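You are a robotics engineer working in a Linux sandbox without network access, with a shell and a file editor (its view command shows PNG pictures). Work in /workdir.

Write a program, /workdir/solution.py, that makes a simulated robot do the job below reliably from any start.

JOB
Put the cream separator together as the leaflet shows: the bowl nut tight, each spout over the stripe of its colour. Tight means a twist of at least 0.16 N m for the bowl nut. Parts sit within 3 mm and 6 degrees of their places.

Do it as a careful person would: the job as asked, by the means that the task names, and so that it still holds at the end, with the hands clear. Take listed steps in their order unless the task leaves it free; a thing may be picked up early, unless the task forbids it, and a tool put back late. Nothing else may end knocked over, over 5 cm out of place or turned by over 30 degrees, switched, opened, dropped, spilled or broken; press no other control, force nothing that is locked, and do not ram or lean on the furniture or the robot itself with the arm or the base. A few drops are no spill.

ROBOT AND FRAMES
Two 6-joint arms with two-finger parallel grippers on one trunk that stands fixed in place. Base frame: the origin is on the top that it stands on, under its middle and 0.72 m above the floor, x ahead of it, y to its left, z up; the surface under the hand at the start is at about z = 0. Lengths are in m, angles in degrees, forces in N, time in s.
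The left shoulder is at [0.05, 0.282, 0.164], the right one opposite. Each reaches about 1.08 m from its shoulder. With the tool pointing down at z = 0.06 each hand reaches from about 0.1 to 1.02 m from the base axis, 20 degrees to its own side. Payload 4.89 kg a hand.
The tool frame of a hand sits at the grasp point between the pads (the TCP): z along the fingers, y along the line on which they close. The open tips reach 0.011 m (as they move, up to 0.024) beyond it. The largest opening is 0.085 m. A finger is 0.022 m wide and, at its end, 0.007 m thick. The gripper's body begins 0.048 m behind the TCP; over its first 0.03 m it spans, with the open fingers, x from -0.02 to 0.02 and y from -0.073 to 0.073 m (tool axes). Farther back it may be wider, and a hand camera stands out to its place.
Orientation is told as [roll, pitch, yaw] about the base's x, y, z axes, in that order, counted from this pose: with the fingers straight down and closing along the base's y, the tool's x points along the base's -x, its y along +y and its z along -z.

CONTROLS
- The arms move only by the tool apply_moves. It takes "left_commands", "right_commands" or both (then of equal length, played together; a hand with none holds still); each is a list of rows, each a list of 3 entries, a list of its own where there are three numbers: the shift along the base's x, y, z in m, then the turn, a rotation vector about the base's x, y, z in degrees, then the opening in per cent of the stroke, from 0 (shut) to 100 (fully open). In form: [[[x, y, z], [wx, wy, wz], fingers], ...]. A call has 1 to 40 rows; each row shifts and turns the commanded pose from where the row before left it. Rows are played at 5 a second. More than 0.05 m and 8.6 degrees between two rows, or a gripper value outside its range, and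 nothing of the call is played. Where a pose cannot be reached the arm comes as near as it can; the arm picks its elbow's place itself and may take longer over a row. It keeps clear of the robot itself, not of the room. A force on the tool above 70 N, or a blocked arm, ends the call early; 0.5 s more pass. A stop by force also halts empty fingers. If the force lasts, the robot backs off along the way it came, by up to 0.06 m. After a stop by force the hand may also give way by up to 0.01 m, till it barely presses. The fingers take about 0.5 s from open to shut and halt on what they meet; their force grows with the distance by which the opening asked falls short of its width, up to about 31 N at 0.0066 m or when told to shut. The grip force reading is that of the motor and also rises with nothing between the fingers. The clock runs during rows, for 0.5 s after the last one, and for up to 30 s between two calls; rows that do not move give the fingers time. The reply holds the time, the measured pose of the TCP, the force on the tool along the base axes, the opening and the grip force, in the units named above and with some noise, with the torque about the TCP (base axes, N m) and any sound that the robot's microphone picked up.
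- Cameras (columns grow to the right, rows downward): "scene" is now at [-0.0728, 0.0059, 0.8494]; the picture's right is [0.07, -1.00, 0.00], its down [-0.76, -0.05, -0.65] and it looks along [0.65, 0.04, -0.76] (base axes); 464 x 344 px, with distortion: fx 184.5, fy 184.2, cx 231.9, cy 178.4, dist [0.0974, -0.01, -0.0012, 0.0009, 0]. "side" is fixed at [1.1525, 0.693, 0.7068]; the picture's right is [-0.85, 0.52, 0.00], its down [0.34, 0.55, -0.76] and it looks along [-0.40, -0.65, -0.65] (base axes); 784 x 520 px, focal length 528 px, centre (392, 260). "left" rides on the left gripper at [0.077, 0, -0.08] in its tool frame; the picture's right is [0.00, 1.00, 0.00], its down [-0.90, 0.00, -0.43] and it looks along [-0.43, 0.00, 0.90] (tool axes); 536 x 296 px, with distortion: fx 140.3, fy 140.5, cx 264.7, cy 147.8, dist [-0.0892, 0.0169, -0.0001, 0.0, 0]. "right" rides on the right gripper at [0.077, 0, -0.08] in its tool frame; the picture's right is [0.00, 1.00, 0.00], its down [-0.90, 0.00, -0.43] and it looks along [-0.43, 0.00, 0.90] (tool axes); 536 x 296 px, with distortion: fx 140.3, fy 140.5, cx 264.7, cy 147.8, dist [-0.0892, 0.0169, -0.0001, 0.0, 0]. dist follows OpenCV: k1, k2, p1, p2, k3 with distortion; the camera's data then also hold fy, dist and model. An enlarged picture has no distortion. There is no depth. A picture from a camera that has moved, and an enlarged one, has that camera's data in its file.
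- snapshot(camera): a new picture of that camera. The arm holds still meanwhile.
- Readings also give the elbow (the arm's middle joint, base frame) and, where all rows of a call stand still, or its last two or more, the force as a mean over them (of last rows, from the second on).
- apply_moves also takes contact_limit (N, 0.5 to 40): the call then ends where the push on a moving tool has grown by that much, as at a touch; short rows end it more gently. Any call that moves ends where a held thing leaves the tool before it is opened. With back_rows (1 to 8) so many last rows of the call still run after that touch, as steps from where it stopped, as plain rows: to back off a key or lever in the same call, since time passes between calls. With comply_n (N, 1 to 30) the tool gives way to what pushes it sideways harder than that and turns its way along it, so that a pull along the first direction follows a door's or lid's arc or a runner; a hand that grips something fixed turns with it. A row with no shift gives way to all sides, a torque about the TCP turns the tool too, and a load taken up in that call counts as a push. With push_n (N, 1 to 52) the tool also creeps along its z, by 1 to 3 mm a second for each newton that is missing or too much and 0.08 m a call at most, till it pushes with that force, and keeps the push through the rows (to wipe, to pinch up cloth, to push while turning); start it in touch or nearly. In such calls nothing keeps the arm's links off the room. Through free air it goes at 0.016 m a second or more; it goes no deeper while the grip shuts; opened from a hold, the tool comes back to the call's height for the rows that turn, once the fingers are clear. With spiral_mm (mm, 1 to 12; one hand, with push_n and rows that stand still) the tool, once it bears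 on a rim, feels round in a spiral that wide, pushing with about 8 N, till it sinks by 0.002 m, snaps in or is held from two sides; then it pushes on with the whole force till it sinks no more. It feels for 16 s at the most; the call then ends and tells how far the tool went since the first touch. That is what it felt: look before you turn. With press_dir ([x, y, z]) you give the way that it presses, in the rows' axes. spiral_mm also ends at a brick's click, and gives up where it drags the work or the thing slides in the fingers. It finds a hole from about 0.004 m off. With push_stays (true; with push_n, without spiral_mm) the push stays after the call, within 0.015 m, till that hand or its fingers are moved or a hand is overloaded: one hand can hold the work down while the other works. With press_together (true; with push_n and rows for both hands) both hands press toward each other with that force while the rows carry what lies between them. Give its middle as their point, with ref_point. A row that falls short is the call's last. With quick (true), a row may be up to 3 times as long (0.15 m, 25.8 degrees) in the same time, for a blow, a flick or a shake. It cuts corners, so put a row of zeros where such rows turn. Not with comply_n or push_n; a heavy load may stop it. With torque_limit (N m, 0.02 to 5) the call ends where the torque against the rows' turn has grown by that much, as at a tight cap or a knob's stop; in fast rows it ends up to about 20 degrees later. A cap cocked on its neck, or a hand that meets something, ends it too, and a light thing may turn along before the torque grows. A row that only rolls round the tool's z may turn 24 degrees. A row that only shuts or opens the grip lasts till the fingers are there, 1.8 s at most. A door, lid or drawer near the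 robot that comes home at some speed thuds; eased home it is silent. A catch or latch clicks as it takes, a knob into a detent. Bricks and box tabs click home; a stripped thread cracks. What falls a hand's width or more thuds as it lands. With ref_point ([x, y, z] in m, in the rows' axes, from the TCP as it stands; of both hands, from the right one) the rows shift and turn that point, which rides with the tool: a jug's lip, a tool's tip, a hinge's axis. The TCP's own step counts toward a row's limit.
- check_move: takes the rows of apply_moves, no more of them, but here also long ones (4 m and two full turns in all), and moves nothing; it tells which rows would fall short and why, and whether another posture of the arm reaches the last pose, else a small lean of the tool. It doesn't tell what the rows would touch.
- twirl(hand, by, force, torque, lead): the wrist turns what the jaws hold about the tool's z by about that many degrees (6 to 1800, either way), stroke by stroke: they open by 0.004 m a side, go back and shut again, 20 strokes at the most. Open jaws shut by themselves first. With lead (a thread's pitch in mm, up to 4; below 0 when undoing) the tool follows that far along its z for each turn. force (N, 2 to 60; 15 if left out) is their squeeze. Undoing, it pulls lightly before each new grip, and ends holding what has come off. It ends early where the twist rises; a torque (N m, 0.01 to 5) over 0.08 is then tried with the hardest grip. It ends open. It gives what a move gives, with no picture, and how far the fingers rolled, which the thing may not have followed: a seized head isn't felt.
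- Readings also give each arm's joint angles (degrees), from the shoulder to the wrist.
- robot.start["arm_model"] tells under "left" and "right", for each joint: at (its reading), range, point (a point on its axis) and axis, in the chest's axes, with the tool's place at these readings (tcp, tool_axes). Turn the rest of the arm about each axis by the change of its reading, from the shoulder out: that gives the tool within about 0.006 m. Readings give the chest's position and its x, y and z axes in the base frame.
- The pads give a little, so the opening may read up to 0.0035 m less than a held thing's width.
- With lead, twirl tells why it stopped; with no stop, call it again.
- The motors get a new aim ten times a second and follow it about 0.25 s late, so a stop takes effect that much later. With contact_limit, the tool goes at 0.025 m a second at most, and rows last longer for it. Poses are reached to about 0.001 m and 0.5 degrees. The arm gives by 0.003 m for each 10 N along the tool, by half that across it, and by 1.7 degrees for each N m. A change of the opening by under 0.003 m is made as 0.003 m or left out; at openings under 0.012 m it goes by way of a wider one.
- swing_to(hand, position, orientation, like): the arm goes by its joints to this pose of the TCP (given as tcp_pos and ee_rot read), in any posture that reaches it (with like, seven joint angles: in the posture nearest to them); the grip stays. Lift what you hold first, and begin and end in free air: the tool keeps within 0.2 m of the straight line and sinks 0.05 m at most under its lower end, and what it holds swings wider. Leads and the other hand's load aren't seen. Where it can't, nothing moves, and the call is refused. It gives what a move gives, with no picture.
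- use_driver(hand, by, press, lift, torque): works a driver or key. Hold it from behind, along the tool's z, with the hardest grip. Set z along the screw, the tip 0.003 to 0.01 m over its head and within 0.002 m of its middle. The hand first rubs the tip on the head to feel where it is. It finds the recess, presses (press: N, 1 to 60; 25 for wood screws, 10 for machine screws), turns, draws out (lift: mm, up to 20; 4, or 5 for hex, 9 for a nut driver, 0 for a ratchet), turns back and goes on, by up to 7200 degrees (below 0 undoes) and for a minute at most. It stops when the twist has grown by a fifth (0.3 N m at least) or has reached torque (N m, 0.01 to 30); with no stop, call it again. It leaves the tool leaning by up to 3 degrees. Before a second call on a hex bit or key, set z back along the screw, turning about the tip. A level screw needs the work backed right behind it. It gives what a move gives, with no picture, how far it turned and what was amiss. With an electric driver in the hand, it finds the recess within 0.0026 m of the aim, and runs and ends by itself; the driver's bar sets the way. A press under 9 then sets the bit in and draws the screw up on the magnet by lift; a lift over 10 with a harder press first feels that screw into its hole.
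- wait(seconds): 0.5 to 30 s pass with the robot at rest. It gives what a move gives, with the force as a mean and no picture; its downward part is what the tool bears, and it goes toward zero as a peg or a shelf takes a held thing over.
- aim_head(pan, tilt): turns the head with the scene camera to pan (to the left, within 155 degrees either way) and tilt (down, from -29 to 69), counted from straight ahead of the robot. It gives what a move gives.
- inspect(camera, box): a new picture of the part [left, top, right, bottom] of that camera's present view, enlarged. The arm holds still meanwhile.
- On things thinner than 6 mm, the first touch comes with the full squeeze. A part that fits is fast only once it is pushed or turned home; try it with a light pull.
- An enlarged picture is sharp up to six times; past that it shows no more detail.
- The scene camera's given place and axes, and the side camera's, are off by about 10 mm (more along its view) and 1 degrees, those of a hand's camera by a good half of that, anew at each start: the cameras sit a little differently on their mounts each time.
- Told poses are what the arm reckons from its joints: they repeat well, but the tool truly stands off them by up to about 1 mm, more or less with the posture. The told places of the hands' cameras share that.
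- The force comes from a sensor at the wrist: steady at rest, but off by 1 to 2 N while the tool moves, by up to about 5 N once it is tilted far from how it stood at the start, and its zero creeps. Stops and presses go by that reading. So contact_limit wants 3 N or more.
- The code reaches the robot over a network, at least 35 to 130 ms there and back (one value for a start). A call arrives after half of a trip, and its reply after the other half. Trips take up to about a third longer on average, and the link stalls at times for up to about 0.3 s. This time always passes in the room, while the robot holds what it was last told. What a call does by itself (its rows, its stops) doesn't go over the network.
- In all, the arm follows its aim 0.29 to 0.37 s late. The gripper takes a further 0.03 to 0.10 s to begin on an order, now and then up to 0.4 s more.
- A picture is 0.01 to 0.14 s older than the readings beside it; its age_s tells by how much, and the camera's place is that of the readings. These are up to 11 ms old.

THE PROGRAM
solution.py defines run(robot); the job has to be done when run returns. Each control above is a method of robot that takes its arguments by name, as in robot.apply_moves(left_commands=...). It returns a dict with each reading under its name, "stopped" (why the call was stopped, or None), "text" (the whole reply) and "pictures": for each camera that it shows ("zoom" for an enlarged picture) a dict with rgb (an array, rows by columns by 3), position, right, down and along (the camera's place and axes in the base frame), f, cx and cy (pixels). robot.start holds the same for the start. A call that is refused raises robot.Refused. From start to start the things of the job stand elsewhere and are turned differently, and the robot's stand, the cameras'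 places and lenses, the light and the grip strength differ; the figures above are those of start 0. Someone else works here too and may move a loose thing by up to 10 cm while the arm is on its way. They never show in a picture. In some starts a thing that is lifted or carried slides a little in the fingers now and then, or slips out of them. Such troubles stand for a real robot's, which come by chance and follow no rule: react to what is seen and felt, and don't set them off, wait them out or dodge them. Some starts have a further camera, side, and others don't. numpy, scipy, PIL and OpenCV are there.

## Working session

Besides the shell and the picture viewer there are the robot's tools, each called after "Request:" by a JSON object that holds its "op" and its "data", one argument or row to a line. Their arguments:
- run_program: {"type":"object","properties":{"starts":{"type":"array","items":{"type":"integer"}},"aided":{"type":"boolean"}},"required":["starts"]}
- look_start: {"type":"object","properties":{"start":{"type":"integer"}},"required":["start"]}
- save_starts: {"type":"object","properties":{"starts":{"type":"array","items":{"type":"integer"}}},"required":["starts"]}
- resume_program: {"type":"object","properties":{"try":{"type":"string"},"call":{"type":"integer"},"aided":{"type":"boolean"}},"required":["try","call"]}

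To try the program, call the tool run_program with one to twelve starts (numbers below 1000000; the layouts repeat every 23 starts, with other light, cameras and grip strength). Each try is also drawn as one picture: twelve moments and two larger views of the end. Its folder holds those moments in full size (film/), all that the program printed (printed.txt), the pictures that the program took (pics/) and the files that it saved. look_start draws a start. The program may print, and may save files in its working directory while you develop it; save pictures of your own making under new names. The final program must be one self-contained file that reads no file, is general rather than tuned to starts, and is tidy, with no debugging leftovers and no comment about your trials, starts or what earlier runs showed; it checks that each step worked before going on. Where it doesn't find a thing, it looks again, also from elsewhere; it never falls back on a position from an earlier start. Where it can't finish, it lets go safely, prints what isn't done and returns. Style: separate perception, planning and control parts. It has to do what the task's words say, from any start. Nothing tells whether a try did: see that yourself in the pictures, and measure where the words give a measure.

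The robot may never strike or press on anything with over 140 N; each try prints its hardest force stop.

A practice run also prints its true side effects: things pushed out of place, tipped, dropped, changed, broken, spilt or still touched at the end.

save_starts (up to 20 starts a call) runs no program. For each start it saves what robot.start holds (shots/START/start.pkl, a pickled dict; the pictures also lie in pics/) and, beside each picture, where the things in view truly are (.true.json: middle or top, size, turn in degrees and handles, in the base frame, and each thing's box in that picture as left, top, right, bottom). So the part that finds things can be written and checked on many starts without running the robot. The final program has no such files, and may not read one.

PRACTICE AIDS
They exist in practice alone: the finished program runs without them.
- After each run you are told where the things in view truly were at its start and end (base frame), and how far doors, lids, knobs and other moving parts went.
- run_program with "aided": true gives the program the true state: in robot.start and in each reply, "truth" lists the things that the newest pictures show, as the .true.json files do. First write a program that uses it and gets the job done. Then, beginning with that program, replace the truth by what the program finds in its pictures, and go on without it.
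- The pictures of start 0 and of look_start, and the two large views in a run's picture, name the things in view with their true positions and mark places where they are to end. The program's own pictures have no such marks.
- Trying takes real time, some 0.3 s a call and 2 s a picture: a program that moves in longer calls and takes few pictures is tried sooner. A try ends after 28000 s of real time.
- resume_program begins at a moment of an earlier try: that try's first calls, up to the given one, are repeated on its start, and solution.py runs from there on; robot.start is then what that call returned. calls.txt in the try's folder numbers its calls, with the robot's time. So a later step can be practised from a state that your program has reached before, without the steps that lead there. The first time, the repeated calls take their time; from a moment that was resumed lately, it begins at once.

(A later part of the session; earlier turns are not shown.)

```bash
cd /workdir; wc -l src/*; cat build.py; cat tmp/sub.py
```

```text
    12 src/00_head.py
   249 src/10_geometry.py
    76 src/20_parts.py
   149 src/25_job.py
   151 src/30_vision.py
   119 src/35_fit.py
   383 src/40_scene.py
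    90 src/50_arm.py
   127 src/55_room.py
   270 src/60_plan.py
   145 src/70_hand.py
   223 src/75_crew.py
   268 src/80_fitter.py
    91 src/90_job.py
  2353 total
"usage: build.py [final] [resume=runs/NNN_startS:TAG] [stop=N] [exp=file]"
import glob,sys,re
opt=dict(a.split('=') if '=' in a else (a,1) for a in sys.argv[1:])
txt='\n\n'.join(open(f).read().strip('\n')+'\n' for f in sorted(glob.glob('/workdir/src/*.py')))
if 'final' not in opt:
    res=None
    if 'resume' in opt:
        d,tag=opt['resume'].split(':'); res=f'/workdir/{d}/c/{tag}.pkl'
        print([l for l in open(f'/workdir/{d}/dev.txt') if f'==== {tag} ' in l])
    txt+=f"\nRESUME={res!r}; STOP_AT={opt.get('stop')}; EXPERIMENT={('/workdir/'+opt['exp']) if 'exp' in opt else None!r}\n"+open('/workdir/dev/tail.py').read()
compile(txt,'solution.py','exec'); open('/workdir/solution.py','w').write(txt); print(len(txt.split('\n')),'lines')
def sub(f,a,b,n=1):
    p=f'/workdir/src/{f}'; s=open(p).read(); assert s.count(a)>=1,(f,a); open(p,'w').write(s.replace(a,b) if n==0 else s.replace(a,b,n))
def cut(f,a,b,new):
    p=f'/workdir/src/{f}'; s=open(p).read(); i=s.index(a); j=s.index(b,i) if b else len(s); open(p,'w').write(s[:i]+new+s[j:])
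```

```bash
cd /workdir; cat src/70_hand.py src/75_crew.py
```

```text
# --------------------------------------------------------------------------- control: one hand

TOUCH = 4.0


class Trouble(Exception):
    """Something went otherwise than planned."""


class Hand:
    """An arm with its gripper and camera. While it holds a thing, held is that thing's pose in the tool's frame.
    Its haven is where its last free travel ended."""

    def __init__(self, robot, side, readings):
        self.robot, self.side, self.readings = robot, side, readings
        self.arm = Arm(readings["arm_model"][side], np.array(readings["chest position"]))
        self.lens = readings["pictures"][side]
        self.told_camera = self.pose.inverse() * View(self.lens).told
        self.mount, self.opening, self.haven = Pose(), STROKE, self.pose
        self.thing = self.held = self.way = None

    def reading(self, name):
        return np.array(self.readings[f"{self.side}_{name}"])

    @property
    def pose(self):
        turned = Rotation.from_euler("xyz", self.reading("ee_rot"), degrees=True).as_matrix()
        return Pose(self.reading("tcp_pos"), turned @ DOWN)

    @property
    def width(self):
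        return float(self.reading("gripper_width"))

    @property
    def load(self):
        return load_points(self.thing.kind.shape, self.held) if self.thing else None

    def call(self, control, **arguments):
        try:
            reply = getattr(self.robot, control)(**arguments)
        except self.robot.Refused as refusal:
            raise Trouble(f"the robot refused {control}: {refusal}") from refusal
        self.readings.update(reply)
        if self.thing:
            self.thing.pose = self.pose * self.held
        return reply

    def send(self, poses, **limits):
        rows = [[(b.p - a.p).tolist(), Rotation.from_matrix(b.R @ a.R.T).as_rotvec(degrees=True).tolist(),
                 100 * self.opening / STROKE] for a, b in zip(poses, poses[1:])]
        return self.call("apply_moves", **{f"{self.side}_commands": rows}, **limits)

    @property
    def leans(self):
        return any("leant" in line and self.side in line for line in self.readings["text"].splitlines())

    def shy_back(self, poses):
        """Goes back along the poses that the hand came by, and gives the arm a wider berth from now on."""
        reached = int(np.argmin([self.pose.apart(pose) for pose in poses]))
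        self.send([self.pose, *self.path(poses[reached::-1], 0.05, 0)[:40]])
        self.arm.berth += 0.005

    def play(self, path, **limits):
        """Moves through the poses of a path, one to a row. Returns whether a limit ended it."""
        poses = [self.pose, *path]
        for first in range(0, len(path), 40):
            leant, stretch = self.leans, poses[first:first + 41]
            reply = self.send(stretch, **limits)
            if self.thing and not self.grips(self.way.grip, 0.005):
                self.thing.lost, self.thing = True, None
                raise Trouble("it slipped out of the fingers")
            if self.leans and not leant:
                self.shy_back(stretch)
                raise Trouble(f"the {self.side} arm brushed against something")
            if reply["stopped"] and limits and "asked" in reply["stopped"]:
                return True
            if reply["stopped"] or "out of reach" in reply["text"]:
                raise Trouble(f"the {self.side} arm stopped short: {reply['stopped'] or 'out of reach'}")
        return False

    def path(self, goals, step, pause):
        """The poses along straight lines from goal to goal, with some rows at rest at each corner."""
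        path = [self.pose]
        for goal in goals:
            path += path[-1:] * pause * (len(path) > 1) + self.arm.glide(path[-1], goal, step)
        return path[1:] + path[-1:]

    def go(self, *goals, step=0.045):
        self.play(self.path(goals, step, 2))

    def feel(self, *goals):
        """Moves slowly, and returns whether it touched something on its way."""
        return self.play(self.path(goals, 0.005, 1), contact_limit=TOUCH)

    def rise(self, height):
        self.go(self.pose.raised(height), step=0.02)

    def unfold(self):
        """Swings an arm that is in an odd posture into the usual one."""
        for angles in self.arm.unfolding(self.reading("joint angles")):
            tool = self.arm.tool_at(angles)
            orientation = Rotation.from_matrix(tool.R @ DOWN).as_euler("xyz", degrees=True)
            with suppress(Trouble):
                self.call("swing_to", hand=self.side, position=tool.p.tolist(), orientation=orientation.tolist(), like=angles.tolist())
        if len(self.arm.unfolding(self.reading("joint angles"))):
            raise Trouble(f"the {self.side} arm cannot leave its posture")

    def roll(self, degrees, lead=0.0, step=20, axis=UP, **limits):
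        """Turns about an axis, going along it by a lead for each turn. Returns whether a limit ended it."""
        start, count = self.pose, int(abs(degrees) / step - 1e-6) + 1
        path = [Pose(start.p + axis * lead * turned / 360, spin(axis * np.radians(turned)) @ start.R)
                for turned in np.linspace(0, degrees, count + 1)[1:]]
        return self.play(path, **limits)

    def back_off(self, distance):
        self.go(self.pose.shifted(-self.pose.axis * distance), step=0.02)

    def fingers(self, opening):
        if opening != self.opening:
            self.opening = opening
            self.play([self.pose])

    def grips(self, grip, tolerance=0.003):
        """Whether the fingers stand as they do on a part in that grip. Spread ones give, and tell nothing."""
        return grip.spreads or max(0.0015, grip.width - tolerance - 0.001) < self.width < grip.width + tolerance

    @property
    def twist(self):
        """The torque with which the tool is turned back about the upright."""
        return float(self.reading("moment")[2])

    def pictures(self, *groups):
        """An enlarged picture of each group of points that is in the camera's view."""
        views = []
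        for points in groups:
            q = (self.pose * self.told_camera * self.mount).into(points)
            flat, (k1, k2) = q[:, :2] / np.maximum(q[:, 2:], 0.02), self.lens.get("dist", (0, 0))[:2]
            square = np.minimum((flat ** 2).sum(1, keepdims=True), 5)
            uv = flat * (1 + k1 * square + k2 * square ** 2) * self.lens["f"] + [self.lens["cx"], self.lens["cy"]]
            size = np.shape(self.lens["rgb"])[1::-1]
            low, high = np.clip(uv.min(0) - 5, 0, size), np.clip(uv.max(0) + 6, 0, size)
            if (high - low).min() >= 10 and q[:, 2].max() > 0.02:
                reply = self.call("inspect", camera=self.side, box=[int(x) for x in (*low, *high)])
                views.append(View(reply["pictures"]["zoom"], self.mount, self.pose, self.width))
        return views
# --------------------------------------------------------------------------- control: travelling and looking

SHOULDER_LOOKOUTS = (Pose((0.34, -0.15, 0.38), tool_axes(-100, 12)), Pose((0.36, -0.2, 0.36), tool_axes(-60, 0)))
LEAFLET_LOOKOUTS = (Pose((0.62, -0.28, 0.38), tool_axes(165, 15)), Pose((0.68, -0.22, 0.36), tool_axes(150, 20)))
BY_SHOULDER = Block((0.14, -0.42, 0.1), (0.30, -0.1, 0.16))
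BY_LEAFLET = Block((0.35, -0.75, 0), (0.7, 0.1, 0.28))
TABLE = Block((0.46, -0.68, 0), (1.04, 0.55, 0.05))
STRIPS = (("right", -0.30, -0.44), ("right", -0.12, -0.12), ("left", 0.06, 0.06), ("left", 0.33, 0.33))
TILES = ((0.64, 0.34, 5, (0.62, 0.80)), (0.84, 0.30, 20, (0.90,)))
CALIBRATION = ((0, 0.27), (-120, 0.17), (0, 0.16), (120, 0.17), (160, 0.25))


def square(spot, reach):
    """The region on the table within some reach of a spot."""
    return Block((spot[0] - reach, spot[1] - reach, 0), (spot[0] + reach, spot[1] + reach, 0.05))


class Crew:
    """The two hands on their ways through free space."""

    def __init__(self, robot, scene):
        readings = dict(robot.start)
        self.hands = {side: Hand(robot, side, readings) for side in OTHER}
        self.planner = Planner(scene, {side: hand.arm for side, hand in self.hands.items()})

    def travel(self, hand, goal, opening=None):
        """Takes a hand to a pose, or as low over it as there is room. Returns whether there was a way."""
        other = self.hands[OTHER[hand.side]]
        room, load = self.planner.beside(other.side, other.pose).room(hand.side, hand.thing), hand.load
        width = opening or hand.width
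        end = room.above(goal, {width}, load)
        for origin in (hand.pose, hand.haven) if gap(hand.pose.p, hand.haven.p) < 0.05 else (hand.pose,):
            start = room.above(origin, {hand.width, width}, load)
            corners = start and end and room.route(start, end, width, load)
            if corners:
                if hand.pose.apart(start) > 0.001:
                    hand.go(start, step=0.02)
                hand.fingers(opening or hand.opening)
                hand.go(*corners)
                hand.haven = end
                return True
        return False

    def is_parked(self, side):
        return np.linalg.norm(self.hands[side].pose.p - PARKS[side].p) < 0.005

    def park(self, side):
        return self.is_parked(side) or self.travel(self.hands[side], PARKS[side])

    def bring(self, side, goal, opening=STROKE):
        """Parks the other hand and takes this one to a pose. Returns whether there was a way."""
        return self.park(OTHER[side]) and self.travel(self.hands[side], goal, opening)


class Scout:
    """Takes the pictures that keep the scene up to date."""

    def __init__(self, crew, scene):
        self.crew, self.scene = crew, scene

    def views_from(self, side, lookout, *groups):
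        return self.crew.hands[side].pictures(*groups) if self.crew.bring(side, lookout) else []

    def views_of(self, points, target, distance, turned, sides=OTHER, pitch=0):
        """A picture of some points, by the hand that looks down best on a target; none if neither gets there."""
        offers = []
        for side in sides:
            vantage = self.crew.planner.room(side).vantage(self.crew.hands[side].told_camera, target, distance, turned, pitch)
            if vantage:
                offers.append((vantage[1] + 15 * self.crew.is_parked(side), side, vantage[0]))
        views = (self.views_from(side, tool, points) for _, side, tool in sorted(offers))
        return next(filter(None, views), [])

    def views_round(self, region, distance, turns):
        """Pictures of a region (a block) from several sides."""
        target = (region.low + region.high) / 2
        return [view for turned in turns for view in self.views_of(region.corners, target, distance, turned)]

    def survey(self, offset=0.0):
        """Pictures of the whole table, for each hand."""
        views = {side: [] for side in OTHER}
        for (side, y, strip), (x, z, pitch, tiles) in product(STRIPS, TILES):
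            groups = [Block((tile - 0.11, strip - 0.19, 0), (tile + 0.11, strip + 0.19, 0.05)).corners for tile in tiles]
            views[side] += self.views_from(side, Pose((x, y + offset, z), tool_axes(0, pitch)), *groups)
        return views

    def find_furniture(self):
        """Finds what stands in the right arm's way, and returns the pictures of the dasher and of the leaflet."""
        dasher_views, leaflet_views = [], []
        for lookout in SHOULDER_LOOKOUTS:
            dasher_views += self.views_from("right", lookout, BY_SHOULDER.corners)
            if self.scene.mark_dasher(dasher_views, BY_SHOULDER):
                break
        for lookout in LEAFLET_LOOKOUTS:
            leaflet_views += self.views_from("right", lookout, BY_LEAFLET.corners)
            if self.scene.mark_leaflet(leaflet_views):
                return dasher_views, leaflet_views
        raise Trouble("the leaflet does not stand in sight, and may lie on the parts")

    def calibrate(self, hand):
        """Finds how a hand's camera sits, from pictures of the stand; returns those."""
        stand, views = self.scene.stack[0], []
        points = drum(stand.pose.p - UP * 0.005, 0.085, 0.09)
        for turned, distance in CALIBRATION:
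            views += self.views_of(points, stand.pose.p + UP * 0.07, distance, turned, [hand.side])
        if len(views) < 3:
            raise Trouble(f"the {hand.side} hand cannot look at the stand from all sides")
        hand.mount, stand.pose = calibrate(views, BASE, stand.pose, hand.mount)
        return views

    def take_stock(self):
        """Finds the furniture, the stand with its stripes, and the parts."""
        scene, hands = self.scene, self.crew.hands
        for hand in hands.values():
            hand.unfold()
            hand.rise(0.39 - hand.pose.p[2])
        dasher_views, leaflet_views = self.find_furniture()
        views = {side: [] for side in OTHER}
        for offset in (0.0, 0.05):
            views = {side: views[side] + more for side, more in self.survey(offset).items()}
            if scene.mark_stand(views["left"] + views["right"], TABLE):
                break
        else:
            raise Trouble("the stand is not in sight")
        close = []
        for hand in hands.values():
            close += self.calibrate(hand)
            scene.centre += scene.stack[0].pose.p / len(hands)
        for side, group in (*views.items(), ("right", dasher_views + leaflet_views)):
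            for view in group:
                view.mount(hands[side].mount)
        scene.mark_dasher(dasher_views, BY_SHOULDER)
        scene.mark_leaflet(leaflet_views)
        views = views["left"] + views["right"]
        scene.add_waiting(views, ON_BOARD, TABLE)
        scene.mark_board(views)
        for kind in filter(scene.lacks, (*ON_BOARD, stopper)):
            self.discover(kind, views, Block(scene.board.p + PLANK.low - [0.09, 0, 0], scene.board.p + PLANK.high))
        scene.stripes = find_stripes(close, scene.stack[0].pose, scene.solids())
        for turned in (60, -60, 150):
            if not scene.stripes:
                close += self.views_of(scene.stack[0].points, scene.stack[0].middle, 0.2, turned)
                scene.stripes = find_stripes(close, scene.stack[0].pose, scene.solids())
        if not scene.stripes:
            raise Trouble("the stripes on the stand cannot be made out")

    def single_out(self, thing, views, region):
        """Whether a close look at one of its likeliest places in a region shows a lost thing."""
        for guess in self.scene.strays(views, thing, region)[:3]:
            middle = guess.pose.out(thing.kind.body.middle)
            close = self.views_round(square(middle, thing.kind.shape.radius + 0.012), 0.19, (0, 120))
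            for found in self.scene.strays(close + views, thing, square(middle, 0.02))[:1]:
                if found.support > 1.5 * SEEN and found.count > 3 * ENOUGH_EDGE:
                    thing.pose, thing.lost = found.pose, False
                    return True
        return False

    def discover(self, kind, views, region):
        """Looks in a region for a thing that has not been seen yet."""
        thing = Thing(kind, self.scene.board, lost=True)
        if self.single_out(thing, views, region):
            self.scene.add(thing)

    def find(self, thing):
        """Looks for a lost thing: round its last place from several sides, then all over the table."""
        near = square(thing.middle, 0.14)
        if gap(thing.middle, self.scene.stack[0].middle) > 0.06:
            thing.pose = thing.pose.raised(BOARD - thing.points[:, 2].min())
        views = self.views_round(near, 0.28, (0, 120, -120))
        if len(thing.misses_here) > 1 or not self.single_out(thing, views, near):
            self.single_out(thing, sum(self.survey().values(), views), TABLE)
        for other in self.scene.neighbours(thing, 0.12):
            other.lost = self.scene.confirm(views, other) is False

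    def is_seated(self, thing, step, hand=None):
        """Whether pictures show a thing on its seat; it then counts to the stack. A hand that has just set it
        there looks first."""
        seat = self.scene.seat(step)
        points = seat.out(thing.kind.shape.skin)
        points = np.vstack([points, points + UP * 0.01])
        views = hand.pictures(points) if hand else []
        if views and self.scene.take_seat(views, thing, step):
            return True
        for turned in (90, -90, 0):
            thing.pose, thing.lost = seat, True
            views += self.views_of(points, seat.out(thing.kind.shape.middle), 0.22, turned, pitch=25)
            if len(views) > 1 and self.scene.take_seat(views, thing, step):
                return True
        return False

    def recover(self, step):
        """Looks for the things that are lost or were never seen. Returns whether the step's part has fallen
        onto its seat; one of several alike is looked for on the table first."""
        if self.scene.lacks(step.kind):
            self.discover(step.kind, sum(self.survey(0.05).values(), []), TABLE)
        sought = []
        while thing := next((thing for thing in self.scene.loose if thing.lost and thing not in sought), None):
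            sought.append(thing)
            by_seat = thing.kind is step.kind and gap(thing.pose.p, self.scene.seat(step).p) < 0.04
            if by_seat and thing.kind.count > 1:
                self.find(thing)
            if by_seat and thing.lost and self.is_seated(thing, step):
                return True
            if thing.lost:
                self.find(thing)
        return False

    def check(self, hand, thing):
        """Sets a thing's place right by a close picture; it must still be there."""
        if self.scene.confirm(hand.pictures(thing.points), thing) is False:
            thing.lost = True
            raise Trouble(f"the {thing.kind.name} is not where it was")

    def check_round(self, hand, thing):
        """Makes sure, from where a hand is, that the things round a thing have not been moved."""
        views = hand.pictures(drum(thing.middle * [1, 1, 0], 0.18, 0.05))
        for other in self.scene.neighbours(thing, 0.19):
            place = other.pose
            if self.scene.confirm(views, other) is False and self.scene.confirm(hand.pictures(other.points), other) is False:
                other.lost = True
                raise Trouble(f"the {other.kind.name} has been moved")
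            if other.pose.apart(place) < 0.004:
                other.pose = place
```

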